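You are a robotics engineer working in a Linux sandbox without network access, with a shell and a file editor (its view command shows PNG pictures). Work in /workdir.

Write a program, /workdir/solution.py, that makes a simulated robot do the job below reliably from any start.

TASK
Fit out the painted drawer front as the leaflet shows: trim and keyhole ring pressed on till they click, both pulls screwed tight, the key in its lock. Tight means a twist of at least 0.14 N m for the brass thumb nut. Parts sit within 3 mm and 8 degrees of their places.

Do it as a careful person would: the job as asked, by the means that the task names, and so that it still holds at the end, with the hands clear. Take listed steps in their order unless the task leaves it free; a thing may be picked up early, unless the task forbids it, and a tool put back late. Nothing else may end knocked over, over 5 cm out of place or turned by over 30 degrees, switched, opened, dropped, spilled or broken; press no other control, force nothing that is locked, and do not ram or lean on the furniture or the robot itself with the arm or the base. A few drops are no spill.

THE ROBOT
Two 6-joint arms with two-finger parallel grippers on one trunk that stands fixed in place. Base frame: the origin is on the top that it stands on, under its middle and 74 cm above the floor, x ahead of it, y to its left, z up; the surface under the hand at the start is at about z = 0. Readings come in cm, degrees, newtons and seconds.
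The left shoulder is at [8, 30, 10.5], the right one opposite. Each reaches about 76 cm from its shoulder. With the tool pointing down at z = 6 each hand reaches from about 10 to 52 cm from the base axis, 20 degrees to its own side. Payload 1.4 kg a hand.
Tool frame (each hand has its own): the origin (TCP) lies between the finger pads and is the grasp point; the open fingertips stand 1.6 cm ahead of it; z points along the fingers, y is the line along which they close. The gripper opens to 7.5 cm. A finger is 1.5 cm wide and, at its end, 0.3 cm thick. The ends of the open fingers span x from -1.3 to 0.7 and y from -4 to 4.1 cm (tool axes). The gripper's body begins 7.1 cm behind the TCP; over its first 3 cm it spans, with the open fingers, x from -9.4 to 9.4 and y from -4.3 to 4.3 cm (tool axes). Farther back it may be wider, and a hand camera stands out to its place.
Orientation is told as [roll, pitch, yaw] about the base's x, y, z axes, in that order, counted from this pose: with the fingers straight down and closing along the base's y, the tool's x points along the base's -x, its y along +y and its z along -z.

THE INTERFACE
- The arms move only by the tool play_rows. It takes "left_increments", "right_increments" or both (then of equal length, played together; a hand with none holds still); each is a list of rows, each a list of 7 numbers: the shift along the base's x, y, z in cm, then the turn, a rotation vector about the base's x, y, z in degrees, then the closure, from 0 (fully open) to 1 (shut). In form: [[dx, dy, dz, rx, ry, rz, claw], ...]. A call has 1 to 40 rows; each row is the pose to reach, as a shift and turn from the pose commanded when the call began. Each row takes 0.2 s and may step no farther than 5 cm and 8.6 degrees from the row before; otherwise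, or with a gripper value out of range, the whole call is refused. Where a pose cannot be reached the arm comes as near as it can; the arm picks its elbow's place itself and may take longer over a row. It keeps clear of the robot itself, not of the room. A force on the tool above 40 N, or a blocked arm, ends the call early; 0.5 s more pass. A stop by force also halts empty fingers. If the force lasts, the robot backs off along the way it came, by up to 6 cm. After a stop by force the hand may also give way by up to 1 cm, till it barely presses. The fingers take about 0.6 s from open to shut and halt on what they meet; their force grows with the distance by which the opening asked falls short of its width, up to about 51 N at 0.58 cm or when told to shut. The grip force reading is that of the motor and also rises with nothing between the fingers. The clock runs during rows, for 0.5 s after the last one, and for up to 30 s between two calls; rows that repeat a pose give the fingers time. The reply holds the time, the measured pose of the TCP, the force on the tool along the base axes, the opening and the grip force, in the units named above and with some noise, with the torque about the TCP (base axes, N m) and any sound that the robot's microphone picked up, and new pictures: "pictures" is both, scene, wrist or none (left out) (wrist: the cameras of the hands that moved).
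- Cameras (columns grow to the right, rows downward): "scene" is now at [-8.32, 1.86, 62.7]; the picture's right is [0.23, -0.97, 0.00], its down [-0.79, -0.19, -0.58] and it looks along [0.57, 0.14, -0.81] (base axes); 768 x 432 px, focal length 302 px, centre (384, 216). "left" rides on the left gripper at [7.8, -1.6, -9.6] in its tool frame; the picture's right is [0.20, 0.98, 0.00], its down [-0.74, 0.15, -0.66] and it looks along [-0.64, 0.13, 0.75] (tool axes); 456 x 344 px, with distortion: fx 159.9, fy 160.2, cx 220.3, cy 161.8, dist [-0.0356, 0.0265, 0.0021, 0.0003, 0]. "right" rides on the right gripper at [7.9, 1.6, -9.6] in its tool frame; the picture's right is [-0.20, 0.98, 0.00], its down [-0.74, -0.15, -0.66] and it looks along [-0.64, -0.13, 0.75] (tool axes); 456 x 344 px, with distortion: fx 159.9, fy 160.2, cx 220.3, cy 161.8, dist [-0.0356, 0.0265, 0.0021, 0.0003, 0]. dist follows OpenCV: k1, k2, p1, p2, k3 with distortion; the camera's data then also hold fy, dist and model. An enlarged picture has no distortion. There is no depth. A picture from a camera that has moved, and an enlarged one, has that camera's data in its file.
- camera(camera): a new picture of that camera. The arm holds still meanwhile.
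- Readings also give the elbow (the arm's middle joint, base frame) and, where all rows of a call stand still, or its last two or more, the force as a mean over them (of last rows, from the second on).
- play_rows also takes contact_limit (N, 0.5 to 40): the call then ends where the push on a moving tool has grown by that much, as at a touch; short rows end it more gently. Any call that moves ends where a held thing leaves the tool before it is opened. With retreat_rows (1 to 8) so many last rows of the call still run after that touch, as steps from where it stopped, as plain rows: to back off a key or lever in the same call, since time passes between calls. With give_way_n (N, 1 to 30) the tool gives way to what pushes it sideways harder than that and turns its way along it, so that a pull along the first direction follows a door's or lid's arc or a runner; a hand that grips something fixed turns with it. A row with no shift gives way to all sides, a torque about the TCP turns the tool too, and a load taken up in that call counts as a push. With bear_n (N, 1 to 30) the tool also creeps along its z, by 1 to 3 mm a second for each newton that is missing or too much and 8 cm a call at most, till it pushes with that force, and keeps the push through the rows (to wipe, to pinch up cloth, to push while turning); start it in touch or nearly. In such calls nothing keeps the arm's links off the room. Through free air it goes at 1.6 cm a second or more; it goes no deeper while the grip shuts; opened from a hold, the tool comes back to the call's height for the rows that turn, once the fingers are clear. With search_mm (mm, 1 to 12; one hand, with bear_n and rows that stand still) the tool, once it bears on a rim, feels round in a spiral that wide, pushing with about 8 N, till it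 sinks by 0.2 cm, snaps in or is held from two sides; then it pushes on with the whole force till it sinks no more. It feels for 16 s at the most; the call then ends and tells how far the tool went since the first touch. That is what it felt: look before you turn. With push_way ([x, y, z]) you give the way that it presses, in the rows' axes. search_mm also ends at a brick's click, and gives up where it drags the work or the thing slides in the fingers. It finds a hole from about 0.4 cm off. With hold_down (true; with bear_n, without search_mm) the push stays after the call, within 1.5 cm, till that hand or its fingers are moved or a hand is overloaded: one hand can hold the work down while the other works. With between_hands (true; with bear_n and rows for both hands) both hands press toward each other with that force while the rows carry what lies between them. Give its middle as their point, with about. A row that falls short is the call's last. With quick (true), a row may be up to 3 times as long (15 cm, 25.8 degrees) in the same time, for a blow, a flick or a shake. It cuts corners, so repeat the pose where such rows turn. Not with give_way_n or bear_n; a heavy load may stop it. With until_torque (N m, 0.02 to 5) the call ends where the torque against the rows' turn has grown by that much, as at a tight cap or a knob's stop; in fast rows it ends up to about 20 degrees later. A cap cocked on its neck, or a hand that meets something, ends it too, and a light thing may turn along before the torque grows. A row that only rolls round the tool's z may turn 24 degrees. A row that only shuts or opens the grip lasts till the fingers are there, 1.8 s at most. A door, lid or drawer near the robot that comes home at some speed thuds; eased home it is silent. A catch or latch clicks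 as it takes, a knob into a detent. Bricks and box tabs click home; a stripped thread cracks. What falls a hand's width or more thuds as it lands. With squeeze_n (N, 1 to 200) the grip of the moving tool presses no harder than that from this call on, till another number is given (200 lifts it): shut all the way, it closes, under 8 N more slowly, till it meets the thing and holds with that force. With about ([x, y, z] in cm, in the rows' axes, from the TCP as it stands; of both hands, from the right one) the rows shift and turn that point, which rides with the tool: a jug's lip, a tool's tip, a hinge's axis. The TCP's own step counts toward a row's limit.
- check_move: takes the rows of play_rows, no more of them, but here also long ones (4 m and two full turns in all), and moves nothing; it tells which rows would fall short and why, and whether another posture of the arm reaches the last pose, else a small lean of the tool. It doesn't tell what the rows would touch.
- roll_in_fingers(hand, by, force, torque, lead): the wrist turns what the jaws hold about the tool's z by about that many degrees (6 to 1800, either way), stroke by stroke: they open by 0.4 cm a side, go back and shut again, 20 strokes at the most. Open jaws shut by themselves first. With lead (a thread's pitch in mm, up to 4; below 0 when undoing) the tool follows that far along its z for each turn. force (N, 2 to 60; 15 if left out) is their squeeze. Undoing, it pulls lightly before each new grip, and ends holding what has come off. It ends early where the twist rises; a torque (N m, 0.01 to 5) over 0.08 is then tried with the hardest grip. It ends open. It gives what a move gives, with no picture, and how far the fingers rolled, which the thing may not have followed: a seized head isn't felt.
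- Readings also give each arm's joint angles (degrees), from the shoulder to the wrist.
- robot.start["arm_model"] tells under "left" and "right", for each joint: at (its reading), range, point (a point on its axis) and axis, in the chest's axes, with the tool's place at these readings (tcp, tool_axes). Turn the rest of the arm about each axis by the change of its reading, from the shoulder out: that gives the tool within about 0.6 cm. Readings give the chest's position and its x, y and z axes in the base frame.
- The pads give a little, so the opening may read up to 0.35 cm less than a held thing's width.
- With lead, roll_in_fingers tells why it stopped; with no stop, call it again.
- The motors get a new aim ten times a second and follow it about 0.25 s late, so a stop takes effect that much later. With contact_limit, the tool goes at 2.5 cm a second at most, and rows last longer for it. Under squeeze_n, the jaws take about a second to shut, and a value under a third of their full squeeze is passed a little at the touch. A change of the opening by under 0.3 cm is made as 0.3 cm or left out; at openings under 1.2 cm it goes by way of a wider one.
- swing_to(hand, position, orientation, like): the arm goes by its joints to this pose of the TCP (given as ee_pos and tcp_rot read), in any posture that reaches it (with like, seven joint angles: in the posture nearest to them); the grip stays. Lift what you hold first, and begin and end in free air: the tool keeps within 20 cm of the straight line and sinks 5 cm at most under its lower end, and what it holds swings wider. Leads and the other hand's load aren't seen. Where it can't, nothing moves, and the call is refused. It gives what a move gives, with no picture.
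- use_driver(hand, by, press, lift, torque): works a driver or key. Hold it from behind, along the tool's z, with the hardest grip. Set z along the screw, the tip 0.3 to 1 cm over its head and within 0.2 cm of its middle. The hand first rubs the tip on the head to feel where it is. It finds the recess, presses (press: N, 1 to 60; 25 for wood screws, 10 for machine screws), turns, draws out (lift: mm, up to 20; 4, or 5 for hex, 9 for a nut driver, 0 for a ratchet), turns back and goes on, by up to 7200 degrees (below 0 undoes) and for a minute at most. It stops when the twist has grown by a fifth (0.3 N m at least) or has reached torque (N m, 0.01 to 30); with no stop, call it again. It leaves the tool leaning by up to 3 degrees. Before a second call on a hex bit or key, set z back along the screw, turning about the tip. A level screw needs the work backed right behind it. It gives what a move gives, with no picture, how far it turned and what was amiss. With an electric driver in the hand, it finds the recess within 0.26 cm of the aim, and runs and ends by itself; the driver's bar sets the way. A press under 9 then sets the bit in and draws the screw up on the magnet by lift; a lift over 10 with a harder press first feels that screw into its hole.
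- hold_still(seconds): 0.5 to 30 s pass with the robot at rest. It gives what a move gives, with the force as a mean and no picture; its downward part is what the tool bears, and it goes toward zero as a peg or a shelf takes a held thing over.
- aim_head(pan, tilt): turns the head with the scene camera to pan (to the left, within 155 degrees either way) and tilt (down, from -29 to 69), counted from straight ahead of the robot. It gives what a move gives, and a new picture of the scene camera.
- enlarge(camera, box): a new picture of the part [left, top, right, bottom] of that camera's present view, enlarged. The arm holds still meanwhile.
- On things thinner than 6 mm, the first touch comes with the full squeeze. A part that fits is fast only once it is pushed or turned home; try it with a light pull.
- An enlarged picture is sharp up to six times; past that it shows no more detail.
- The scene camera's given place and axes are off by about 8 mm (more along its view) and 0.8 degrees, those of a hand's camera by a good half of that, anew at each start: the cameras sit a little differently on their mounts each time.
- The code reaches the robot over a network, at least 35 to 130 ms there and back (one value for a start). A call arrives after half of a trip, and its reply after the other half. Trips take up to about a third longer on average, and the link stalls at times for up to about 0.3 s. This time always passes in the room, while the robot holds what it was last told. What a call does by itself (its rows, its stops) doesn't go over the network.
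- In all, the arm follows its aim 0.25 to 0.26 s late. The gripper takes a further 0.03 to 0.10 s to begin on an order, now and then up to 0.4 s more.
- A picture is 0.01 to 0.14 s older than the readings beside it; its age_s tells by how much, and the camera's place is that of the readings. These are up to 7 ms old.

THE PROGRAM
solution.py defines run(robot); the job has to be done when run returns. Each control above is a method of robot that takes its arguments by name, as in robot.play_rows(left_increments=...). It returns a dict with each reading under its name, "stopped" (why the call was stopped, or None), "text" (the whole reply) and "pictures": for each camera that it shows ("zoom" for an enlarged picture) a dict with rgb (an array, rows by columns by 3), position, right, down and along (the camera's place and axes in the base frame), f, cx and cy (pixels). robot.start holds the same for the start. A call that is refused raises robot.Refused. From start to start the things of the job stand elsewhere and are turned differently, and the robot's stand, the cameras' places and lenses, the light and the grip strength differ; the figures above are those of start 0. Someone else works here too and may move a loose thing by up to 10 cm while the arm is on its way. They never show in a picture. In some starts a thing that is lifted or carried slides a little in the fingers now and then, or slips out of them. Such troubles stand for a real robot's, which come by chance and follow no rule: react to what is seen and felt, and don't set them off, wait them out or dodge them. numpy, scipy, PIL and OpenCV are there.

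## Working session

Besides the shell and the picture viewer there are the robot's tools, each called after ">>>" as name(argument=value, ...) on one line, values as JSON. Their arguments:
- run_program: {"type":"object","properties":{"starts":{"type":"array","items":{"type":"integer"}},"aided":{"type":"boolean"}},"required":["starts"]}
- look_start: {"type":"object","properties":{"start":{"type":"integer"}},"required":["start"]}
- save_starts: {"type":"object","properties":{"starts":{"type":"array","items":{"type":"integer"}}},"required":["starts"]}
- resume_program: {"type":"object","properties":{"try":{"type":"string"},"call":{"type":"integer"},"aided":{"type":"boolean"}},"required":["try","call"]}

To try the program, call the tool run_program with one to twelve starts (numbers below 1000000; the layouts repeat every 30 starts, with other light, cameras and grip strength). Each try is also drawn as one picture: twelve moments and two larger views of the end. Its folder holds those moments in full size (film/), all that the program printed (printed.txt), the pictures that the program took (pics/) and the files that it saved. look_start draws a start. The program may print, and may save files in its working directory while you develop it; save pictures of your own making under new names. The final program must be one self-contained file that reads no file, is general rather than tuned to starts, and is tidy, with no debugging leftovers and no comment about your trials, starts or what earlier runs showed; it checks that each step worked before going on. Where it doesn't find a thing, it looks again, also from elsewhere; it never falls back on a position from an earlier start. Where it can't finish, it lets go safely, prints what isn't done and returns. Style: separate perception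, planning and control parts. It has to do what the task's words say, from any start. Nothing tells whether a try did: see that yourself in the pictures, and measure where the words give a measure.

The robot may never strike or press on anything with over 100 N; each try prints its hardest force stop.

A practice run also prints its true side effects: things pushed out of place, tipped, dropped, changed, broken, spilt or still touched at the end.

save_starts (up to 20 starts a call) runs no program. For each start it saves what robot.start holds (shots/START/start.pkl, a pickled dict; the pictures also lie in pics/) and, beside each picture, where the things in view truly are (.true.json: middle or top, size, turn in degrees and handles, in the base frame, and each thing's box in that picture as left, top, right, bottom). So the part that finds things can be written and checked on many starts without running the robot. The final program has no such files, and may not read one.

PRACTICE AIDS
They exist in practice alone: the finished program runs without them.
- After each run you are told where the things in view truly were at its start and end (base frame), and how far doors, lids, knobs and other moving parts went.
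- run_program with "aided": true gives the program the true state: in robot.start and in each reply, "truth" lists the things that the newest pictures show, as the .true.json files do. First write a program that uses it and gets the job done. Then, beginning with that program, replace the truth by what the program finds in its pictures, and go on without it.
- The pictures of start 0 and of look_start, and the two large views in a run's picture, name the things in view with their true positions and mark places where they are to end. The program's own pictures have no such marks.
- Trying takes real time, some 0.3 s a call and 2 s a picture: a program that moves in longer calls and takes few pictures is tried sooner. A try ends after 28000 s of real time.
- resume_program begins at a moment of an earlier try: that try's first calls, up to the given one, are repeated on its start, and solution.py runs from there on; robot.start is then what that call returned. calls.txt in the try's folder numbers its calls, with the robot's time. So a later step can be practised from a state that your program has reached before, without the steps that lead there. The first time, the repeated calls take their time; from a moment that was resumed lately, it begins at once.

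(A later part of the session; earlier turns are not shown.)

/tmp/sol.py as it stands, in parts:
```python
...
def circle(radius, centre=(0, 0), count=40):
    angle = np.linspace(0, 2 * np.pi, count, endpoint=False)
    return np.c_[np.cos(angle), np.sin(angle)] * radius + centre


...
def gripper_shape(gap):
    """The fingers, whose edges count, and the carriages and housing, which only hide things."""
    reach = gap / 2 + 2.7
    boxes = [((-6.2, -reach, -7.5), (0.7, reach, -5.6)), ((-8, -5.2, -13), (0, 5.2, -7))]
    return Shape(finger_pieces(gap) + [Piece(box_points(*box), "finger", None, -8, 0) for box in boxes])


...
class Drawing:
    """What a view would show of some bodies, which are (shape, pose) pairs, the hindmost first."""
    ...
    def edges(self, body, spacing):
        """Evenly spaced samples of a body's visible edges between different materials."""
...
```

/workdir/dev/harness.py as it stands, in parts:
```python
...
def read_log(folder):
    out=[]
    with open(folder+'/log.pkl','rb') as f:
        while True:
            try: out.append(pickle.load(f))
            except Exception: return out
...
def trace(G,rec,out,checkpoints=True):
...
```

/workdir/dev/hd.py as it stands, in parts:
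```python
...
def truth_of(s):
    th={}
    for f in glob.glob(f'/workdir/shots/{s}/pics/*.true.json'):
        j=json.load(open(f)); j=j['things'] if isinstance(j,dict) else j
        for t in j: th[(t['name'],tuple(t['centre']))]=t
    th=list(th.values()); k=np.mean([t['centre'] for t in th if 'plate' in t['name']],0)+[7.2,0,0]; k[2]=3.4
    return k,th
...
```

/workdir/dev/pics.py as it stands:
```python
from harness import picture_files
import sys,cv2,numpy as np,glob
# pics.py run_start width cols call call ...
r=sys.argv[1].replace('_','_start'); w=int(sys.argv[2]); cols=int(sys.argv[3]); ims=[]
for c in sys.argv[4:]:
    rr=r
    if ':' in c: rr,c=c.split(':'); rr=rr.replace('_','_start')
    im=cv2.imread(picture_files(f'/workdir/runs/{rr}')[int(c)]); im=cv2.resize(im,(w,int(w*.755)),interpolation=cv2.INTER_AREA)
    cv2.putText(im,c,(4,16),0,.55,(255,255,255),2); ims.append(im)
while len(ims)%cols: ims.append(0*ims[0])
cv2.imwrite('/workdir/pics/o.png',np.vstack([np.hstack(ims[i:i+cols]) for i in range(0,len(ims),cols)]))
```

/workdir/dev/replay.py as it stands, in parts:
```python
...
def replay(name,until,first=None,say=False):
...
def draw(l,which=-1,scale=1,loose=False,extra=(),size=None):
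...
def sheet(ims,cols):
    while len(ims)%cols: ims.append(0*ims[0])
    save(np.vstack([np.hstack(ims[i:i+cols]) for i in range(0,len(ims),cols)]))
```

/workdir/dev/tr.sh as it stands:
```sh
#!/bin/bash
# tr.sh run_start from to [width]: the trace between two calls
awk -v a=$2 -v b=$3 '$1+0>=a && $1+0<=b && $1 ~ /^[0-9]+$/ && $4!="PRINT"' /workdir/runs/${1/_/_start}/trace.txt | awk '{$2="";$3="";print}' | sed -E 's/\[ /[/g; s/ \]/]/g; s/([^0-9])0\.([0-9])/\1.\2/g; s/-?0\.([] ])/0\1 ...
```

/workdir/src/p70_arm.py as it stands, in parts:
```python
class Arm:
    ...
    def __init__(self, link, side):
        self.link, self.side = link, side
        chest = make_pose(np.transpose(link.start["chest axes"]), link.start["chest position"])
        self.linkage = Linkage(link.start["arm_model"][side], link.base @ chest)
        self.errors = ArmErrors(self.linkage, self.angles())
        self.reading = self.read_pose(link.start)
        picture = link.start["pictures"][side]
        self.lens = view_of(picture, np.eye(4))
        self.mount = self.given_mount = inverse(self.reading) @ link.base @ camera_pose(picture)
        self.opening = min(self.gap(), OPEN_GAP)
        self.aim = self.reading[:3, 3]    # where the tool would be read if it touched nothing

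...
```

```bash
cd /workdir; dev/tr.sh 020_11 285 420 190 | grep -v "sink\|wriggle\|press" | cut -c1-185 | head -60
```

```text
285 watch loc[-.17 .07 .15 .35 .32 .18] m.90 dH [-.02 .01 .02 -.04 .08 -.04] m.92/.00 err [-.33 .13 2.94 .19 .74 .45]
288 watch loc[.01 .01 .01 .09 .06 -.06] m.87 dH [.01 .01 .01 -.06 .05 -.08] m.87/.00 err [-.04 -.05 1.24 .38 .38 -.27]
292 watch loc[.05 -.04 .04 .11 .02 -.13] m.84 dH [.01 -.01 -.02 -.12 .1 -.06] m.93/.00 err [.05 -.02 .09 .83 -.34 -.66]
293 HEARD snap
294 HEARD None 2 (right hand): the held thing left the tool; the commanded pose is now the measured one
294 SETBACK 2 (right hand): the held thing left the tool; the commanded pose is now the measured one
294 BACK OFF right F[-1.4 -1.9 -.4] M[-.01 -.02 -.02] gap.0 g42.8 s[0 0 0]
295 set_gap 1.00 [7.41 -22.54 2.11] y-31 l1 F[-.6 -1.1 .7] M[-.01 -.03 .01] gap1.0 g.0 s[-.02 .02 -.04]
296 search_near [7.39 -22.52 0]
297 travel right [3.89 -24.6 11.08] y30 l19 miss [-.05 -.08 .01] 3s
298 look loc[.05 .11 -.08 .44 .13 -.04] m.82
302 survey:
302 plan rosette [20.14 -31.51 -1.99] y180 t0 q.89 right cost 2.4 take [20 -31.64 -.22] y45 l7 -> seat [7.1 -22.1 0] y-45 t0 [6.97 -21.97 1.77] y-45 l8 .1s
303 travel right [20.16 -31.57 5.55] y45 l9 miss [.17 .09 .2] 5s
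305 measure loc[.15 -.18 .35 .02 -.57 .39] m.56 -> rosette [21.04 -31.94 -1.95] y-179 t2 q.13 d [.9 -.42 .04 2.51 -.63 1.5]
305 survey:
305 plan rosette [20.12 -32.95 -1.97] y-180 t1 q.94 right cost 1.6 take [19.95 -33.09 -.2] y45 l8 -> seat [7.1 -22.1 0] y-45 t0 [6.97 -21.97 1.77] y-45 l8 .1s
306 travel right [19.78 -32.87 4.45] y45 l8 miss [-.17 .18 -.3] 2s
308 measure loc[.05 -.11 -.01 -.06 -.07 .04] m.56 -> rosette [19.85 -32.86 -1.98] y180 t1 q.01 d [-.27 .09 -.01 .07 -.01 -.54]
308 survey:
312 survey:
312 plan rosette [12.57 -32.3 -1.96] y89 t1 q.99 right cost 1.9 take [12.48 -32.29 -.26] y-1 l1 -> seat [7.1 -22.1 0] y-45 t0 [7.06 -22.06 1.7] y-45 l0 .1s
313 travel right [12.09 -32.24 4.44] y-0 l0 miss [-.2 -.11 0] 7s
315 measure loc[.13 .3 -.03 .51 -.23 .02] m.54 -> rosette [12.45 -32.29 -1.97] y89 t0 q.12 d [-.12 .01 -.01 .23 1.77 -.07]
315 survey:
315 plan rosette [12.57 -30.91 -1.98] y-136 t1 q.94 right cost .9 take [12.51 -30.92 -.28] y-1 l1 -> seat [7.1 -22.1 0] y-45 t0 [7.06 -22.06 1.7] y-45 l0 .1s
316 travel right [12.59 -30.71 5.09] y-1 l2 miss [.1 .23 .35] 2s
319 measure loc[.11 .08 .05 .4 -.19 .35] m.45 -> rosette [12.59 -31.06 -2.11] y-1 t1 q.94 d [.02 -.16 -.13 .42 -.13 0]
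321 set_gap .00 [12.49 -31.15 -.52] y-1 l1 F[.7 .8 .6] M[.02 -.01 0] gap3.23 g55.9 s[.01 .06 .08]
324 watch loc[.16 .2 -.07 .51 -.26 .33] m.48 dH [-.12 .24 -.04 -.11 -.1 .09] m.93/.00
325 travel right [6.66 -22.9 4.7] y-45 l1 miss [-.15 -.27 .53] 4s
327 watch loc[-.22 -.28 .06 -.06 .23 -.19] m.71 dH [-.03 -.02 -.03 -.07 -.19 -.09] m.88/.00 err [-.55 -.89 3.11 -1.22 .65 -.61]
330 watch loc[-.03 0 .02 .06 -.08 -.06] m.76 dH [.04 -.02 -.01 -.24 -.15 .06] m.80/.00 err [.32 -.03 1.4 -.29 -.96 -.05]
333 watch loc[.01 -.03 .01 .03 -.04 0] m.77 dH [0 0 .02 -.27 -.17 .01] m.80/.00 err [0 -.07 1.4 -.58 -.32 -.04]
337 watch loc[.01 -.07 .09 .12 -.03 -.08] m.77 dH [0 -.02 -.01 -.4 -.34 -.06] m.81/.00 err [.01 -.05 1.42 .52 -1.87 -.14]
338 FEEL [.2 -.26 0 1.8 1.06 -.14] F[0 -.7 7.9] M[-.14 .05 -.02] gap3.23 g56.6 s[0 0 -1.13] {'stopped': None}
340 watch loc[-.17 .26 -.02 .31 .2 .21] m.79 dH [.02 -.01 0 -1.16 -.99 .01] m.81/.00 err [-.01 .02 1.42 1.45 -1.6 -.1]
340 heed [.27 -.36 -.73 0 0 0]
344 watch loc[-.02 -.16 -.01 -.21 .02 -.18] m.76 dH [-.22 .34 .66 -.37 -.48 .09] m.78/.81 err [.06 -.22 1.35 -2.12 .03 -.16]
347 watch loc[-.08 .05 .02 0 -.02 .16] m.79 dH [.01 -.01 0 -.39 -.33 .03] m.79/.81 err [0 -.08 1.31 -1.27 -.54 -.14]
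350 watch loc[0 .02 -.01 0 -.02 -.01] m.80 dH [.02 -.01 0 -.84 -.82 -.07] m.79/.81 err [-.08 0 1.32 -.73 -1.06 .16]
353 watch loc[-.06 .02 .03 -.01 .01 .06] m.80 dH [0 -.02 .02 -1.22 -1.12 0] m.81/.00 err [-.08 0 1.34 -.87 -.88 .05]
357 watch loc[.03 -.07 .08 .22 .07 -.22] m.82 dH [.02 -.02 .01 -1.15 -1.08 -.08] m.80/.82 err [-.09 .04 1.38 .05 -2.76 -.24]
358 FEEL [.15 -.27 0 1.73 .69 -.35] F[-1. 1.2 9.5] M[-.08 .1 -.05] gap3.23 g55.8 s[0 0 -1.36] {'stopped': None}
360 watch loc[-.17 .25 .01 .24 .09 .15] m.85 dH [0 -.01 0 -.95 -.77 -.03] m.81/.00 err [-.1 .11 1.43 1.04 -2.68 -.54]
360 heed [.22 -.29 -.74 0 0 0]
364 watch loc[0 -.16 -.01 -.36 -.12 -.06] m.78 dH [-.19 .32 .71 .53 .5 .05] m.81/.00 err [.1 -.39 1.39 -1.68 .01 .33]
367 watch loc[-.01 -.02 -.02 -.04 -.03 -.06] m.80 dH [.03 -.03 -.01 -1.3 -1.26 .01] m.80/.81 err [.09 -.21 1.35 -1.07 -1.45 -.12]
370 watch loc[-.03 0 .02 -.01 -.01 -.01] m.83 dH [.01 -.01 .02 -.83 -.72 -.03] m.80/.00 err [.01 .01 1.35 -1.18 -1.19 .16]
374 watch loc[-.01 .03 .08 .18 .03 -.09] m.86 dH [.02 -.02 .03 -1.36 -1.26 -.04] m.81/.00 err [0 .05 1.4 -.38 -2.52 -.52]
375 FEEL [.18 -.29 -.05 2.29 1.37 0] F[-.4 -.5 10.1] M[-.08 .12 .01] gap3.23 g55.9 s[0 0 -1.44] {'stopped': None}
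377 watch loc[-.18 .27 .02 .28 .23 .16] m.88 dH [.03 -.02 .01 -1.67 -1.46 -.01] m.82/.00 err [-.04 .12 1.41 .47 -2.36 -.38]
377 heed [.15 -.22 -.72 0 0 0]
381 watch loc[-.03 -.09 -.03 -.31 -.01 -.06] m.77 dH [-.12 .24 .69 -.17 -.15 -.03] m.82/.00 err [.17 -.31 1.38 -2.59 -.09 .49]
384 watch loc[-.02 0 -.01 -.08 -.01 -.04] m.79 dH [.02 -.02 0 -.86 -.93 0] m.82/.00 err [.16 -.3 1.34 -1.29 -1.33 .01]
387 watch loc[-.04 -.01 0 -.05 .05 -.03] m.82 dH [.01 -.02 .01 -1.03 -.83 -.04] m.83/.00 err [.09 -.15 1.35 -1.5 -1.06 -.12]
390 watch loc[-.01 .06 .01 -.02 .02 -.06] m.85 dH [.04 -.02 .02 -1.6 -1.56 -.02] m.84/.00 err [.07 -.11 1.36 -1.1 -1.22 -.38]
393 watch loc[.01 -.01 .02 -.05 -.01 -.04] m.86 dH [.01 -.02 .01 -.67 -.56 -.05] m.85/.00 err [.03 -.06 1.36 -.95 -1.26 -.14]
397 watch loc[-.03 .09 .09 .18 .09 -.07] m.85 dH [.03 -.03 .02 -1.9 -1.81 -.12] m.86/.00 err [0 .01 1.4 -.25 -2.72 -.96]
398 FEEL [.29 -.42 -.11 3.61 2.64 .16] F[-1.5 .1 9.] M[-.02 .09 -.04] gap3.25 g55.7 s[0 0 -1.29] {'stopped': None}
```

```bash
cd /workdir/dev; cp ../src/p70_arm.py /tmp/p70_new.py; cp ../src_020/p70_arm.py ../src/p70_arm.py; cat > t.py <<'E'
from replay import *
j,L=replay('020_11',324,first=290)
sheet([draw(L[n],0) for n in (298,305,308,315,319,324)],3)
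E
python3 t.py; cp /tmp/p70_new.py ../src/p70_arm.py
```

```text
(no output)
```

View /workdir/pics/o.png

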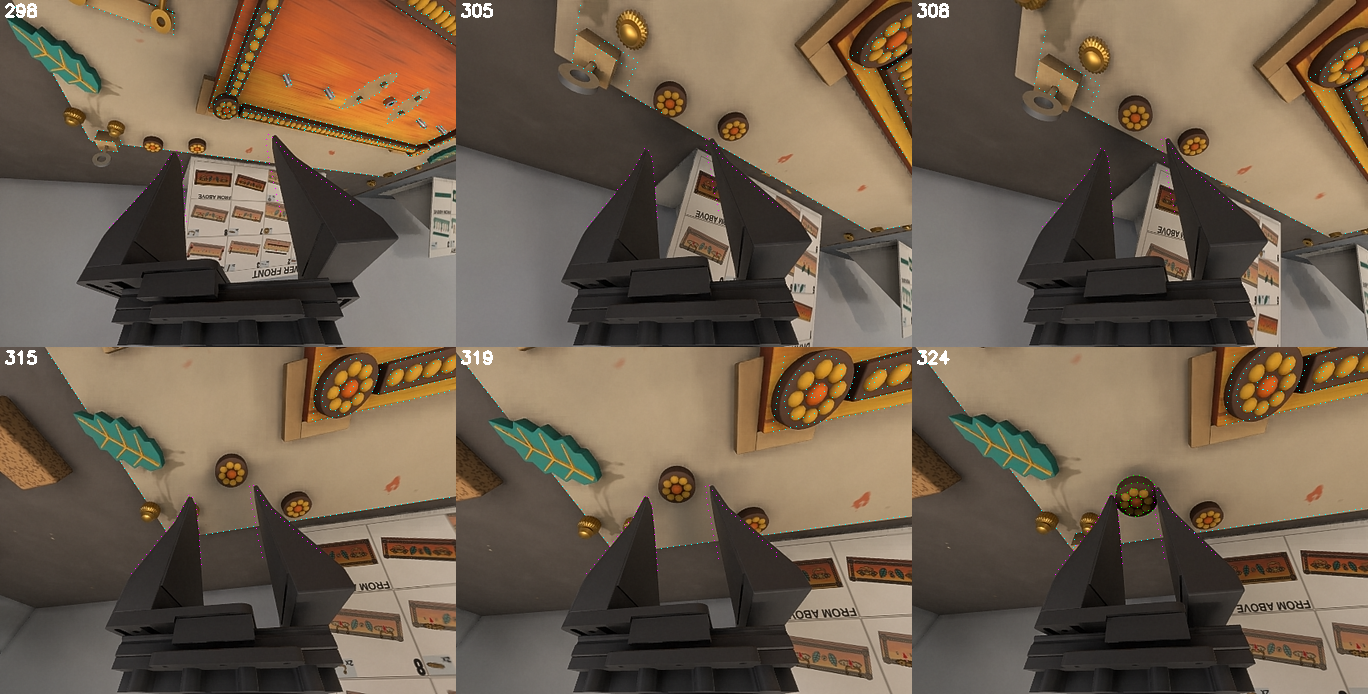

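```bash
cd /workdir/dev; cp ../src_020/p70_arm.py ../src/p70_arm.py; cat > t.py <<'E'
from replay import *
j,L=replay('020_11',324,first=290)
def d2(l):
    v=l['views'][0]; k=2.5; im=cv2.resize(v.rgb[:200],None,fx=k,fy=k,interpolation=cv2.INTER_CUBIC)
    e=Drawing(v,[(l['scenery'],np.eye(4)),(gripper_shape(l['gap']),l['tool'])]).edges(0,2)
    for p in e.pixels*k: cv2.circle(im,(int(p[0]),int(p[1])),1,(0,255,255),-1)
    return im
sheet([d2(L[n]) for n in (305,315)],1)
log={e[0]:e for e in harness.read_log('/workdir/runs/020_start11')}
for n in (303,304,305,313,314):
    o=log[n][3]; print(n,log[n][1],o.get('t'),o.get('right_ee_pos'),o.get('right_tcp_rot'),o.get('right_joint angles'),{k:v for k,v in o.get('pictures',{}).get('zoom',{}).items() if k in('position','age_s','f')})
E
python3 t.py; cp /tmp/p70_new.py ../src/p70_arm.py
```

```text
303 play_rows 351.9 [48.98, -13.72, 10.18] [-0.2, -9.5, 42.5] [21.5, 49.1, 0.0, 39.0, 82.9, 86.8, -20.7] {}
304 enlarge None None None None {'position': array([ 41.06, -18.82,  18.36]), 'f': 160.8, 'age_s': 0.044}
305 enlarge None None None None {'position': array([ 41.05, -18.81,  18.35]), 'f': 940.7, 'age_s': 0.03}
313 play_rows 361.5 [41.02, -14.39, 8.96] [1.5, 0.3, -3.3] [20.7, 34.5, 0.0, 67.7, 77.5, 88.5, 24.0] {}
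314 enlarge None None None None {'position': array([ 33.41, -12.62,  18.7 ]), 'f': 160.8, 'age_s': 0.044}
```

View /workdir/pics/o.png

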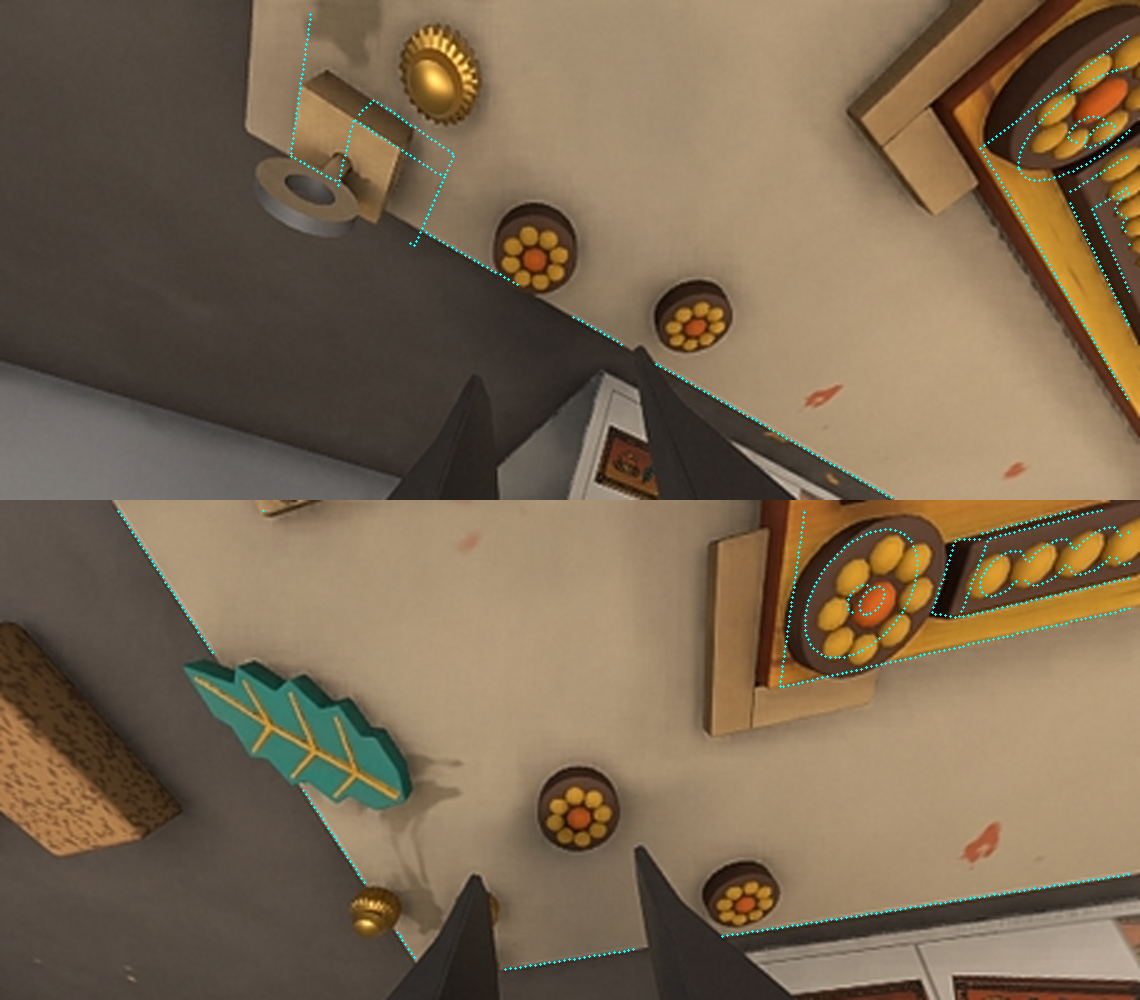

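```bash
cd /workdir; dev/tr.sh 020_11 140 284 150 | grep "right\|loc" | grep -v "plan" | awk 'NR<8 || $1>255' | cut -c1-120 | head -30; for s in 0 1 2 4 5 11 12 14 16 17; do echo -n "$s: "; grep -oE "loc\[[^]]*\] m[0-9.]+" runs/020_start$s/trace.txt | head -330 | awk '{m=substr($NF,2); h[int(m*10)]++} END{for(i=2;i<10;i++)printf "%d:%d ",i,h[i]; print ""}'; done
```

```text
142 measure loc[.08 -.01 -.01 .01 -.22 -.09] m.86 -> short moulding [.02 22.08 -.03] y-90 t1 q.88 d [.02 -.02 -.03 -.91 
144 travel right [1.65 -14.45 9.06] y20 l11 miss [.12 .08 .2] 5s
145 calibrate right [7.7 1.64 -9.63] m.96
146 look loc[.9 .18 -1.07 -1.86 -.95 2.9] m.87
147 travel right [9.62 -28.8 4.19] y-23 l1 miss [-.04 -.04 -.57] 3s
149 measure loc[-.34 -.27 -.05 .29 -.08 .19] m.93 -> short moulding [9.7 -28.83 -2.03] y-113 t2 q.86 d [-.02 -.04 -.06 -
152 measure loc[.12 -.09 .04 .16 -.09 -.19] m.91 -> short moulding [9.72 -28.79 -2.04] y-113 t1 q.94 d [.02 .03 -.07 2.5
256 measure loc[-.14 -.03 -.08 .18 -.18 .16] m.88 -> rosette [-2.67 -13.72 1.77] y-127 t91 q.68 d [0 -.04 -.13 -4.14 2.6
263 watch loc[-.16 -.06 -.04 -.04 -.15 .05] m.85 dH [.17 .12 -.27 -1.18 1.4 .47] m.43/.63
264 travel right [-2.09 -14.94 6.08] y60 l21 miss [.01 -.03 .51] 5s
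266 watch loc[.31 .42 -.09 -.08 -.48 -.01] m.82 dH [-.01 .01 .07 .24 -.12 -.01] m.55/.57 err [.3 .09 3.34 -.83 .98 -.26]
272 travel right [-2.33 -14.48 7.52] y60 l2 miss [.02 .08 .58] 2s
274 measure loc[.14 .07 .07 -.16 -.71 -.07] m.83 -> rosette [-2.15 -14.96 -.1] y67 t1 q.94 d [.11 -.51 -.1 .4 -.38 7.09]
277 measure loc[.1 .11 .02 -.13 -.38 -.03] m.87 -> rosette [-2.17 -14.98 -.07] y67 t1 q.95 d [-.02 -.01 -.08 .04 -.19 0]
282 watch loc[-.02 .15 -.02 -.05 -.33 .14] m.86 dH [-.37 -.29 -.03 .68 .35 -14.55] m.13/.91
283 travel right [7.3 -22.47 4.53] y-30 l1 miss [.02 .19 .1] 5s
0: 2:10 3:6 4:0 5:2 6:27 7:73 8:62 9:51 
1: 2:3 3:3 4:3 5:5 6:49 7:85 8:78 9:63 
2: 2:1 3:0 4:0 5:4 6:22 7:52 8:159 9:90 
4: 2:0 3:0 4:0 5:4 6:16 7:96 8:93 9:53 
5: 2:0 3:0 4:0 5:1 6:35 7:103 8:77 9:36 
11: 2:0 3:0 4:2 5:5 6:17 7:118 8:136 9:52 
12: 2:20 3:10 4:32 5:38 6:33 7:29 8:102 9:58 
14: 2:0 3:2 4:4 5:21 6:33 7:134 8:81 9:47 
16: 2:0 3:1 4:4 5:60 6:14 7:88 8:126 9:37 
17: 2:0 3:0 4:0 5:4 6:71 7:72 8:58 9:61 
```

```bash
cd /workdir; dev/tr.sh 020_0 2152 2161 190; grep -i "hardest\|force stop" runs/020_start*/printed.txt | head; grep -c "force on the tool passed" runs/020_start*/trace.txt; grep -h "force on the tool passed" runs/020_start*/trace.txt | grep HEARD | grep -oE "at [0-9]+ N" | sort | uniq -c
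```

```text
2152 watch loc[0 0 0 0 0 0] m.12 LOST dH [0 0 0 .12 .04 0] m.67/.67 err [.01 .09 .87 .42 .17 .25]
2152 SETBACK the thumb nut can't be lined up with its place
2152 UNFINISHED a thumb nut couldn't be fitted
2152 ===== thumb nut cpu 334 rss 286
2152 plan thumb nut [12.35 -36.74 -.43] y109 t120 q.83 right cost 22.8 take [12.61 -37.44 .29] y-67 l15 -> STOP [9.37 -38.09 -.76] y60 t90 [9.51 -37.85 .24] y60 l15 2.6s
2153 travel left [-3.46 46.73 17.03] y48 l24 miss [.03 -.2 -.37] 9s
2154 travel right [13.14 -38.52 6.05] y-67 l13 miss [-.17 -.73 1.11] 3s
2156 measure loc[0 0 0 0 0 0] m.01 LOST -> thumb nut [12.61 -36.59 -.5] y101 t121 q.84 d [.26 .15 -.07 2.62 -4.22 -.25]
2156 plan thumb nut [12.61 -36.59 -.41] y101 t121 q.84 right cost 23.5 take [12.81 -37.32 .3] y-66 l17 -> STOP [12.37 -3.09 -.76] y60 t90 [12.51 -2.85 .24] y60 l15 2.4s
2159 measure loc[0 0 0 0 0 0] m.00 LOST -> thumb nut [12.66 -36.51 -.51] y99 t121 q.82 d [.06 .08 -.1 .43 -.86 -.34]
2160 HEARD None 4 (right hand): the force on the tool passed its limit at 109 N (the readings are from after the stop); the commanded pose is now the m
2160 SETBACK 4 (right hand): the force on the tool passed its limit at 109 N (the readings are from after the stop); the commanded pose is now the measured one
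2160 BACK OFF right F[.1 -.3 .3] M[.04 .02 -.02] gap3.58 g.0 s[0 0 0]
2161 set_gap 4.58 [12.33 -34.79 .74] y-66 l23 F[0 .8 -.2] M[.06 .01 0] gap4.59 g.0 s[-.13 .27 .17]
runs/020_start0/trace.txt:6
runs/020_start1/trace.txt:0
runs/020_start11/trace.txt:3
runs/020_start12/trace.txt:8
runs/020_start14/trace.txt:0
runs/020_start16/trace.txt:0
runs/020_start17/trace.txt:0
runs/020_start2/trace.txt:3
runs/020_start4/trace.txt:0
runs/020_start5/trace.txt:0
      1 at 109 N
      2 at 40 N
      4 at 42 N
      1 at 47 N
```

```bash
cd /workdir; for s in 1 4 5; do echo == $s; grep -n -B7 "tighten True" runs/020_start$s/trace.txt | grep "follow\|tighten" | sed -E 's/.*follow (-?[0-9]+) .*M\[[^]]* +(-?[0-9.]+) *\].*/\1:\2/; s/.*tighten True (.*)/ \1|/' | tr '\n' ' ' | sed 's/|/\n/g'; done; grep -h "slips in the" runs/020_start*/trace.txt | head
```

```text
== 1
-24:0.24 -10:0.23  idle 0.03
 -24:0.02 -24:0.03 -24:0.19 -10:0.29 -10:0.19 -10:0.07 -12:0.31  idle 0.02
 -24:0.08 -24:0.06 -24:0.04 -24:0.05 -24:0.01 -24:0.28 -10:0.28  idle 0.04
 -24:0.08 -24:0.04 -24:0.02 -24:0.05 -24:0.1 -24:0.06 -24:0.36  idle 0.03
 == 4
-24:0.22 -10:0.36  idle 0.06
 667- 975   1159  2020   tighten False idle 0.08 -24:0.41  idle 0.08
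 -24:0.28 -10:0.38  idle 0.02
 -24:-0.02 -24:0.09 -24:0.05 -24:0.05 -24:0.02 -24:0.31 -10:0.33  idle 0.04
 == 5
-24:0.14 -10:0.22 -10:0.29 -10:0.29  idle 0.05
 -24:0.1 -24:0.24 -10:0.28 -10:0.31  idle 0.05
 667- 964   1074  1889   tighten False idle 0.03 -24:0.35  idle 0.03
 -24:0.05 -24:0.05 -24:0.08 -24:0.14 -10:0.11 -10:0.15 -4:0.42  idle 0.02
 
```

```bash
cd /workdir/dev; grep -c crack ../runs/020_start*/trace.txt | tr '\n' ' '; cat > t.py <<'E'
import harness, numpy as np, re
for s in (4,5,14,17):
    f=f'/workdir/runs/020_start{s}'; log={e[0]:e for e in harness.read_log(f)}; lines=[l.split() for l in open(f+'/trace.txt') if l[:4].strip().isdigit()]
    out=[]
    for a,b in zip(lines,lines[1:]):
        if a[3]=='measure' and b[3:5]==['set_gap','0.00'] and int(b[0])<1100:
            st=[np.array(list(log[n][2].values())[0][-1][:3]) for n in range(int(a[0])+1,int(b[0]))]
            st=[x for x in st]; i=max(range(len(st)),key=lambda i:-st[i][2])
            out.append('/'.join('%.2f,%.2f'%(np.linalg.norm(x[:2]),x[2]) for x in st[i+1:]).replace('0.','.') or 'ok')
    print(s,' '.join(out))
# alignment statistics
for s in (1,4,5,14,16,17):
    n=0;res=[]
    for l in open(f'/workdir/runs/020_start{s}/trace.txt'):
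        w=l.split()
        if len(w)>3 and w[3]=='watch' and 'err' in l: n+=1
        elif len(w)>3 and w[3]=='sink': res.append(n-1); n=0
        else: n=0
    print(s,res[:26])
E
python3 t.py
```

```text
../runs/020_start0/trace.txt:0 ../runs/020_start1/trace.txt:0 ../runs/020_start11/trace.txt:0 ../runs/020_start12/trace.txt:0 ../runs/020_start14/trace.txt:0 ../runs/020_start16/trace.txt:0 ../runs/020_start17/trace.txt:0 ../runs/020_start2/trace.txt:0 ../runs/020_start4/trace.txt:0 ../runs/020_start5/trace.txt:0 4 .11,-.27/.14,-.29 .18,-.43/.16,-.40 .21,-.24/.14,-.17 .13,-.10 .14,-.22/.18,-.20 .12,-.16/.13,-.19 ok .20,-.13 .11,-.17/.09,-.26 ok .10,-.31/.05,-.30 .09,-.33/.08,-.29 ok ok .19,-.03 .14,-.11/.10,.15 .12,.24/.10,.18 ok .14,.18 .16,-.51 .34,-.67/.51,-.39 .22,-1.51/.16,-1.53 .04,-.25/.11,-.19 .08,.22 .19,-.07 .12,-.23/.11,-.21
5 .12,-.43/.07,-.14 .01,-.44 .18,-.12 .19,-.13 ok ok ok .15,-.22 ok ok .16,-.04 .26,-.43/.10,-.12 ok .19,-.14 .15,-.05 .22,-.18 .19,-.05 ok .24,-.27/.13,-.26 ok .15,-.19/.05,-.27 .11,-.13/.15,-.14 .13,-.19 .12,-.13/.10,.33
14 ok .09,-.12 .18,-.18 ok .19,-.11 ok ok .26,-.19 .22,-.10/.13,-.09 ok .22,-.28/.16,-.16 .33,-.06/.17,-.10 .21,-.08 ok ok .15,.02 .23,-.24 ok .17,-.13/.13,-.13 .10,-.12/.12,-.12 ok .14,.14 ok
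17 .10,.18 .16,-.43 ok .02,.19/.03,.17 .20,-.29/.08,.22 .18,-.77/.16,-.74 .19,.18/.16,-.18 ok ok ok .02,-.16 .10,.15/.07,.14 .15,.11/.10,.12 ok .25,-.02 .20,-.00 .16,-.45/.16,-.43 .13,-.14 .16,-.13 .17,-.44/.22,-.36 ok .24,-.74/.23,-.70 ok .18,-.24 .18,-1.40/.31,-1.46
1 [5, 4, 4, 3, 4, 3, 2, 2, 5, 3, 3, 3, 4, 4, 1, 1, 1, 6, 2, 1, 1]
4 [5, 4, 4, 3, 3, 3, 4, 4, 3, 2, 1, 1, 4, 2, 2, 1, 2, 2, 2, 2]
5 [5, 6, 2, 2, 1, 2, 1, 1, 1, 3, 4, 0, 3, 3, 3, 4, 2, 2, 2, 2, 4, 3, 3, 2]
14 [1, 2, 2, 4, 1, 1, 1, 5, 2, 3, 2, 3, 2, 4, 3, 3, 2, 3, 5, 3, 2, 2, 4, 2, 3, 6]
16 [5, 1, 2, 5, 6, 4, 2, 5, 2, 3, 2, 6, 4, 0, 3, 1, 2, 2, 3, 2, 2, 5, 2, 4, 3, 2]
17 [4, 4, 2, 2, 2, 1, 2, 1, 3, 2, 1, 1, 4, 2, 4, 1, 2, 1, 3, 6, 5]
```

```bash
cd /workdir; for s in 1 14 16; do grep -h "LOST" runs/020_start$s/trace.txt | awk '{$2="";$3="";print}' | sed -E 's/loc\[[^]]*\]//' | cut -c1-100 | head -6; done; for s in 1 4 5; do grep -A1000 "===== key" runs/020_start$s/trace.txt | grep "HEARD\|plan\|sink\|press\|measure" | tail -6 | awk '{$2="";$3="";print}' | sed -E 's/loc\[[^]]*\]//; s/  +/ /g' | cut -c1-170; done; grep -A4 "caught" runs/020_start{1,4,5,14,17}/trace.txt | grep -oE "caught.*span [0-9]+|height [0-9.]+" | paste - - | cut -c1-70
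```

```text
847   watch  m0.21 LOST dH [-0.08 -0.02 -0.05 -0.68 -0.94 0.02] m0.66/0.65
851   watch  m0.22 LOST dH [ 0.08 -0.08 -0.2 0.31 -1.94 0.17] m0.74/0.78 err [-1.03 -1.02 1.8 -4.82 
854   watch  m0.25 LOST dH [-0.02 0.06 -0.08 0.88 -0.06 -0.05] m0.35/0.79 err [-0.85 -0.95 1.21 -1.7
857   watch  m0.30 LOST dH [-0.01 0.01 -0.02 -0.11 0.05 0. ] m0.83/0.00 err [-0.34 -0.62 1.18 -0.79 
860   watch  m0.33 LOST dH [ 0.02 -0.01 0.02 -0.02 0.36 -0.02] m0.82/0.00 err [-0.12 -0.27 1.17 -0.3
863   watch  m0.35 LOST dH [-0.01 0. -0.01 -0.13 0.34 -0.01] m0.83/0.00 err [-0.05 -0.19 1.14 -0.32 
280   watch  m0.37 LOST dH [0. 0. 0. 0. 0. 0.] m0.39/0.46 err [-0.01 -0.01 1.02 -0.33 -0.09 -0.32]
283   watch  m0.40 LOST dH [0. 0. 0. 0. 0. 0.] m0.42/0.49 err [-0.02 -0.04 1.03 -0.12 -0.08 0.13]
290   watch  m0.37 LOST dH [0. 0. 0. 0. 0. 0.] m0.19/0.32 err [ 0.09 0. 0.07 -0.23 -0.5 0.87]
1554   measure  m0.39 LOST -> thumb nut [ 8.79 -34.18 -1.09] y172 t90 q0.76 d [-0.08 -0.22 -0.2 -0.4
1897   measure  m0.04 LOST -> thumb nut [ 9.62 -50.33 -2.26] y121 t85 q0.14 d [ 0.15 0.42 -0.05 7.94
1999   measure  m0.03 LOST -> thumb nut [ 9.59 -50.31 -2.28] y112 t80 q0.16 d [ 0.12 0.43 -0.06 11.6
1347 measure m0.80 -> key [ 20.57 -38.18 -2.04] y-4 t4 q0.49 d [ 0.27 0.32 -0.04 3.08 -1.69 -4.12]
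1351 plan key [ 20.61 -38.16 -2.04] y-4 t4 q0.72 right cost 7.3 take [ 20.35 -39.02 3.4 ] y88 l33 -> seat [ 0.4 0. -1.2] y0 t0 [ 0.4 -0.57 4.28] y90 l30 0.0s
1354 measure m0.67 -> key [ 20.37 -37.95 -2. ] y-2 t6 q0.56 d [-0.24 0.21 0.04 3.01 2.36 1.38]
1369 sink [ 0.25 0.02 1.56 0.01 -0.38 0.04] F[ 0. 0.7 -0.6] M[ 0.01 -0.02 -0.01] gap0.42 g51.9 s[-0.01 0.01 -0.16]
1382 press 22 clicked False [ 0.01 0.01 -0.88] F[-4.1 -9.1 18.8] M[-0.22 0.2 0.01] gap0.42 g52.1 s[ 0.17 -0.11 -7.3 ]
1387 measure m0.69 -> key [ 0.34 -0.12 -1.1 ] y1 t1 q0.59 d [-0.06 -0.12 0.1 -0.07 0.78 0.76]
1224 measure m0.74 -> key [ 20.32 -38.21 -1.96] y-1 t4 q0.62 d [ 0.02 0.29 0.04 3.8 0.06 -0.91]
1224 plan key [ 20.32 -38.21 -1.96] y-1 t4 q0.62 right cost 9.4 take [ 20.31 -39.24 3.38] y89 l41 -> seat [ 0.4 0. -1.2] y0 t0 [ 0.4 -0.68 4.2 ] y90 l38 1.0s
1227 measure m0.66 -> key [ 20.31 -38.21 -1.91] y-2 t5 q0.48 d [-0.01 0. 0.06 0.87 0.27 -1.11]
1245 sink [ 0.07 0.26 1.61 0.42 -0.19 -0.17] F[ 0.5 -0.3 -0.2] M[ 0.01 -0.05 0. ] gap0.41 g56.7 s[-0.04 -0.18 -0.13]
1257 press 22 clicked False [ 0.08 0.16 -0.58] F[ -3. -12.2 19.9] M[-0.17 0.16 0.01] gap0.41 g57.6 s[ 0.04 -0.44 -7.34]
1262 measure m0.62 -> key [ 0.4 -0.12 -1.02] y1 t2 q0.57 d [ 0. -0.12 0.18 -1.55 -1.12 0.83]
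1089 sink [ 0.1 -0.06 2.37 -0.54 -0.49 0.66] F[ 0.5 5.3 11.6] M[ 0.08 0.04 -0.05] gap0.41 g54.1 s[-0.08 -0. -0.97]
1109 sink [ 0.05 0.05 1.95 0.26 -0.45 0.27] F[0.5 1.1 5.7] M[0.06 0.08 0.01] gap0.41 g54.2 s[-0.06 -0.12 -0.57]
1129 sink [ 0.03 0.04 2. -0.15 -0.29 0.25] F[2.6 3.1 7.2] M[ 0.04 0.05 -0.01] gap0.41 g53.6 s[-0.05 -0.13 -0.6 ]
1146 sink [ 0.11 0.01 1.87 0.52 -0.43 0.08] F[-1. 3. 4.3] M[ 0. 0.01 -0.02] gap0.41 g53.8 s[-0.05 0.03 -0.51]
1154 press 22 clicked False [ 0.04 0.06 -0.35] F[-1. 5.1 21.6] M[ 0.18 0.14 -0.02] gap0.41 g54.5 s[ 0.09 -0.06 -3.16]
1159 measure m0.72 -> key [ 0.5 -0.08 -1.15] y0 t1 q0.67 d [ 0.1 -0.08 0.05 -0.44 -0.31 0.43]
caught True [ 0.01 -0.18 -0.  ] span 234	height 0.561
caught True [-0.05  0.03 -0.01] span 234	height 0.497
caught True [0.17 0.73 0.31] span 234	height 0.065
caught True [ 0.1  -0.01 -0.  ] span 240	height 0.512
caught True [ 0.12 -0.08  0.01] span 240	height 0.524
caught True [ 0.07 -0.07  0.03] span 240	height 0.524
caught True [-0.06  0.08 -0.  ] span 102	height 0.581
caught True [0.02 0.   0.06] span 240	height 0.514
caught True [ 0.08 -0.04  0.01] span 240	height 0.519
caught True [-0.11  0.03  0.05] span 234	height 0.546
caught True [ 0.11 -0.18 -0.03] span 234	height 0.512
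caught True [-0.05 -0.12 -0.01] span 240	height 0.499
caught True [-0.01 -0.1  -0.05] span 240	height 0.494
caught True [-0.01  0.01  0.  ] span 240	height 0.519
caught True [0.02 0.06 0.02] span 240	height 0.480
caught True [-0.05  0.07  0.03] span 240	height 0.574
caught True [ 0.03 -0.04  0.  ] span 234	height 0.580
caught True [0.13 0.06 0.01] span 234	height 0.413
caught True [ 0.02 -0.01 -0.03] span 234	height 0.483
caught True [-0.02  0.08  0.01] span 240	height 0.516
caught True [ 0.02  0.06 -0.  ] span 240	height 0.551
```

```bash
cd /workdir/dev; python3 - <<'E'
from hd import *
print([(t['yaw'],t['tilt'],(np.array(t['centre'])-truth_of(s)[0]).round(1).tolist()) for s in range(0,20,2) for t in truth_of(s)[1] if 'key' in t['name'] and 'hole' not in t['name']][:10])
E
cd ..; dev/tr.sh 020_1 815 846 150 | cut -c1-150 | tail -14; dev/tr.sh 020_16 440 500 170 | head -16
```

```text
[(-90.0, 0, [20.3, -38.5, 0.9]), (-90.0, 0, [20.3, -38.5, 0.9]), (-90.0, 0, [20.3, -38.5, 0.9]), (-90.0, 0, [20.3, -38.5, 0.9]), (-90.0, 0, [20.3, -38.5, 0.9]), (-90.0, 0, [20.3, -38.5, 0.9]), (-90.0, 0, [20.3, -38.5, 0.9]), (-90.0, 0, [20.3, -38.5, 0.9]), (-90.0, 0, [20.3, -38.5, 0.9]), (-90.0, 0, [20.3, -38.5, 0.9])]
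828 roll 14 1.9 {'quick': True} miss [.07 .29 .02 -.12 1.35 .95] F[-1.9 -1.1 .5] M[.05 -.06 .04] gap2.07 g19.9 s[.17 -.08 .03] None
829 set_gap 3.40 [1.74 -16.43 3.02] y-65 l1 F[.3 .4 0] M[-.01 .03 .01] gap3.38 g.0 s[.08 -.01 .03]
830 roll 11 3.4 {'quick': True, 'free': True} miss [.22 -.09 -.01 -1.22 .73 -.95] F[0 1.2 -1.1] M[.03 0 -.06] gap3.38 g.0 s[0 0 0] None
832 height .149 m.80 loc[-.24 .03 .07 -.15 -.19 .35] m.72
833 HEARD None 16 (right hand): the held thing left the tool; the commanded pose is now the measured one
833 SETBACK 16 (right hand): the held thing left the tool; the commanded pose is now the measured one
833 BACK OFF right F[-.1 .6 -.3] M[-.03 0 -.02] gap1.92 g.0 s[0 0 0]
834 set_gap 2.92 [1.74 -16.35 3.35] y-66 l2 F[.5 .1 .5] M[-.01 -.05 -.01] gap2.91 g.0 s[-.06 -.03 -.1]
835 plan thumb nut [1.6 -16.7 1.25] y0 t0 q1.00 right cost .6 take [1.58 -16.66 2.9] y-60 l0 -> seat [1.6 -16.7 1.1] y0 t0 [1.55 -16.7 2.75] y0 l0 .1s
836 travel right [1.7 -16.58 7.94] y-60 l0 miss [.13 .07 .05] 1s
838 measure loc[.04 -.21 -.03 .06 .32 -.1] m.72 -> thumb nut [1.59 -16.66 1.14] y1 t0 q.83 d [-.01 .04 -.11 .04 .25 1.11]
838 plan thumb nut [1.59 -16.66 1.14] y1 t0 q.83 right cost .5 take [1.57 -16.62 2.79] y-59 l0 -> seat [1.6 -16.7 1.1] y0 t0 [1.55 -16.7 2.75] y0 l0 .
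841 measure loc[.07 -.07 .06 .17 0 -.09] m.70 -> thumb nut [1.48 -16.46 1.24] y-55 t4 q.57 d [-.11 .2 .11 3.2 1.67 3.73]
844 set_gap .00 [1.59 -16.47 2.61] y-58 l0 F[.9 .4 1.1] M[.06 -.07 -.01] gap2.05 g51.6 s[-.06 -.04 .15]
440 set_gap .00 [7.58 -38.41 -.44] y-21 l30 F[.2 -.8 .5] M[-.01 .01 -.01] gap3.66 g56.0 s[.05 -.01 .09]
443 watch loc[.02 -.05 .17 -.07 -.18 .07] m.84 dH [.16 .45 -.12 .21 -.16 -1.58] m.12/.58
444 travel right [-.2 -5.03 5.02] y-21 l30 miss [.17 -.23 .55] 4s
446 watch loc[-.15 -.37 -.23 -.33 .34 -.22] m.80 dH [.06 -.04 -.04 0 -.08 .11] m.60/.60 err [-.24 -.75 3.05 .14 -.1 -.31]
449 watch loc[.05 -.06 -.07 -.06 -.04 -.03] m.80 dH [-.03 .02 .03 0 -.28 -.3] m.71/.72 err [.07 .02 1.06 -.11 -.34 -.63]
452 watch loc[-.02 -.02 -.02 0 -.01 -.01] m.76 dH [0 .01 0 .28 -.11 .1] m.75/.76 err [-.04 -.03 .69 -.22 -.27 .2]
453 sink [-.02 .02 .55 -.01 -.43 .37] F[.9 1. 2.] M[-.02 .03 -.07] gap3.66 g55.9 s[.01 -.02 -.5]
454 HEARD snap
454 wriggle [.11 -.12 -.6 -.19 -.48 .27] F[-1.5 -2.7 .1] M[.35 -.17 .17] gap3.66 g55.9 s[-.11 .11 -.49]
454 press 31 clicked True [0 0 0] F[-1.5 -2.7 .1] M[.35 -.17 .17] gap3.66 g55.9 s[-.11 .11 -.49]
456 set_gap 4.50 [-.02 -4.56 1.95] y-20 l30 F[-.5 -1. -.5] M[.02 .02 .01] gap4.55 g.1 s[0 -.19 -.21]
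459 measure loc[-.1 -.07 -.08 -.14 .24 .01] m.81 -> right leaf [.59 -4.49 -.05] y0 t0 q.88 d [.04 -.07 -.05 -.28 -.23 .07]
459 ===== keyhole ring cpu 55 rss 291
459 plan keyhole ring [1.59 -7.22 1.22] y-2 t50 q.52 right cost 11.2 take [1.96 -7.31 2.65] y-5 l3 -> STOP [-2.16 -12.28 1.02] y60 t45 [-2.04 -12.07 2.48] y60 l8 1.3s
460 travel right [2.01 -7.05 7.65] y-5 l6 miss [.05 .07 -.11] 4s
462 measure loc[0 -.02 -.35 -.51 .12 .08] m.75 -> keyhole ring [1.94 -7.81 1.24] y1 t55 q.40 d [.34 -.58 .01 -1.95 4.93 6.18]
```

```bash
cd /workdir; grep -n "keyhole ring\|search_near\|overview" runs/020_start16/trace.txt | grep -v "plan\|measure" | head -14 | cut -c1-120; dev/tr.sh 020_16 463 480 170 | head -12; python3 - <<'E'
import sys; sys.path.insert(0,'/workdir/dev')
from hd import *
k,th=truth_of(16); print([(t['name'],(np.array(t['centre'])-k).round(1).tolist(),t['tilt']) for t in th if 'ring' in t['name'] or 'ros' in t['name'] or 'nut' in t['name']])
E
```

```text
4:   7      6     7 overview m0.92 [1317  765]
23:       keyhole ring [ 1.59 -7.22  0.93] y-2 t50 q0.52 
25:   7      6    16 search_near [17. 41. -2.]
36:  16     19    32 search_near [ 2. 42. -2.]
45:  22     22    39 search_near [-12.  36.  -2.]
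303: 459    478   864 ===== keyhole ring cpu 55 rss 291
308:       keyhole ring [ 1.94 -7.81  1.24] y1 t55 q0.40 
309:       lost: ['keyhole ring'] known 10
311:       keyhole ring [ 1.73 -7.78  1.23] y2 t46 q0.52 
312:       lost: ['keyhole ring'] known 10
317:       keyhole ring [ 2.24 -7.7   1.23] y1 t55 q0.37 
318:       lost: ['keyhole ring'] known 10
321:       keyhole ring [ 1.95 -7.72  0.93] y-6 t49 q0.49 
322:       lost: ['thumb nut', 'keyhole ring'] known 10
466 survey:
466 plan keyhole ring [1.73 -7.78 1.23] y2 t46 q.52 right cost 12.2 take [2.4 -7.98 2.93] y12 l11 -> seat [.4 0 0] y0 t0 [-.38 0 1.66] y0 l45 1.2s
467 travel right [2.32 -7.89 8.13] y12 l11 miss [-.09 .03 .02] 5s
469 measure loc[.03 .13 -.21 -.22 -.1 .08] m.78 -> keyhole ring [2.24 -7.7 1.23] y1 t55 q.37 d [.51 .08 0 1.2 9.03 -3.21]
469 survey:
473 survey:
473 SETBACK the keyhole ring isn't where it was seen
473 BACK OFF right F[-1.1 .2 -.2] M[.01 -.01 -.01] gap3.96 g.0 s[.03 -.03 .02]
474 set_gap 4.96 [2.34 -7.69 7.83] y12 l11 F[.7 -.2 -.5] M[-.02 -.02 0] gap4.95 g.0 s[.01 -.07 .1]
476 travel right [-2.96 -62.35 17.43] y-47 l26 miss [.09 .11 .14] 6s
[('corner rosette', [15.4, 24.1, -1.3], 0), ('corner rosette', [23.2, 42.2, -1.8], 39), ('brass thumb nut', [15.3, 33.5, -0.8], 0), ('brass thumb nut', [-0.9, 45.5, -2.5], 120), ('corner rosette', [20.9, -43.0, -1.8], 35)]
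```

```bash
cd /workdir; sed -n 4,50p runs/020_start16/trace.txt | grep -v "travel\|look" | cut -c1-80; python3 dev/pics.py 020_16 640 2 462 4 5 6 2>&1 | tail -1
```

```text
   7      6     7 overview m0.92 [1317  765]
   7      6     7 leaflet [24.7  1.  -3.4] y0 t0
   7      6    16 survey: 
       short moulding [ 10.88 -29.02  -2.04] y-90 t0 q0.98 
       short moulding [10.85 29.04 -2.03] y-90 t0 q0.97 
       long moulding [14.63  0.   -1.99] y-180 t0 q0.96 
       right leaf [  8.19 -38.59  -2.04] y-0 t0 q0.95 
       long moulding [19.45  0.01 -2.  ] y-180 t0 q0.95 
       bail [  1.05 -33.52  -1.57] y-0 t1 q0.95 
       bail [ 1.04 33.54 -1.55] y-0 t1 q0.94 
       left leaf [ 7.58 36.66 -2.05] y-40 t0 q0.93 
       thumb nut [15.45 33.62 -2.12] y-138 t0 q0.92 
       back plate [ -7.18 -34.48  -1.19] y-180 t1 q0.90 
       thumb nut [ 16.87 -34.97  -2.13] y153 t1 q0.88 
       rosette [15.43 24.12 -2.01] y-116 t0 q0.85 
       rosette [ 22.26 -27.91  -2.01] y166 t0 q0.83 
       rosette [ 20.23 -42.23  -1.72] y-123 t35 q0.82 
       rosette [22.89 42.22 -2.4 ] y31 t40 q0.67 
       thumb nut [-7.11 29.55 -0.44] y-70 t123 q0.54 
       keyhole ring [ 1.59 -7.22  0.93] y-2 t50 q0.52 
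       lost: [] known 18
   7      6    16 search_near [17. 41. -2.]
   9     15    21 calibrate left [ 8.12 -1.73 -9.38] m0.96
  16     19    32 survey: 
       thumb nut [15.32 33.4  -2.04] y-137 t0 q0.88 
       thumb nut [19.9  35.97 -0.38] y-127 t123 q0.78 
       rosette [22.85 42.12 -2.39] y34 t40 q0.66 
       lost: ['thumb nut', 'rosette'] known 19
  16     19    32 search_near [ 2. 42. -2.]
  22     22    39 survey: 
       short moulding [11.   28.97 -2.13] y-90 t1 q0.97 
       left leaf [ 7.66 36.61 -2.11] y-41 t1 q0.97 
       thumb nut [-0.42 44.79 -1.81] y-56 t129 q0.91 
       rosette [15.48 24.1  -1.99] y-115 t0 q0.89 
       lost: ['short moulding', 'left leaf', 'rosette', 'thumb nut'] known 19
  22     22    39 search_near [-12.  36.  -2.]
  28     26    44 survey: 
       bail [ 1.11 33.49 -1.58] y-0 t0 q0.95 
       back plate [-7.1  35.66 -1.19] y176 t3 q0.33 
```

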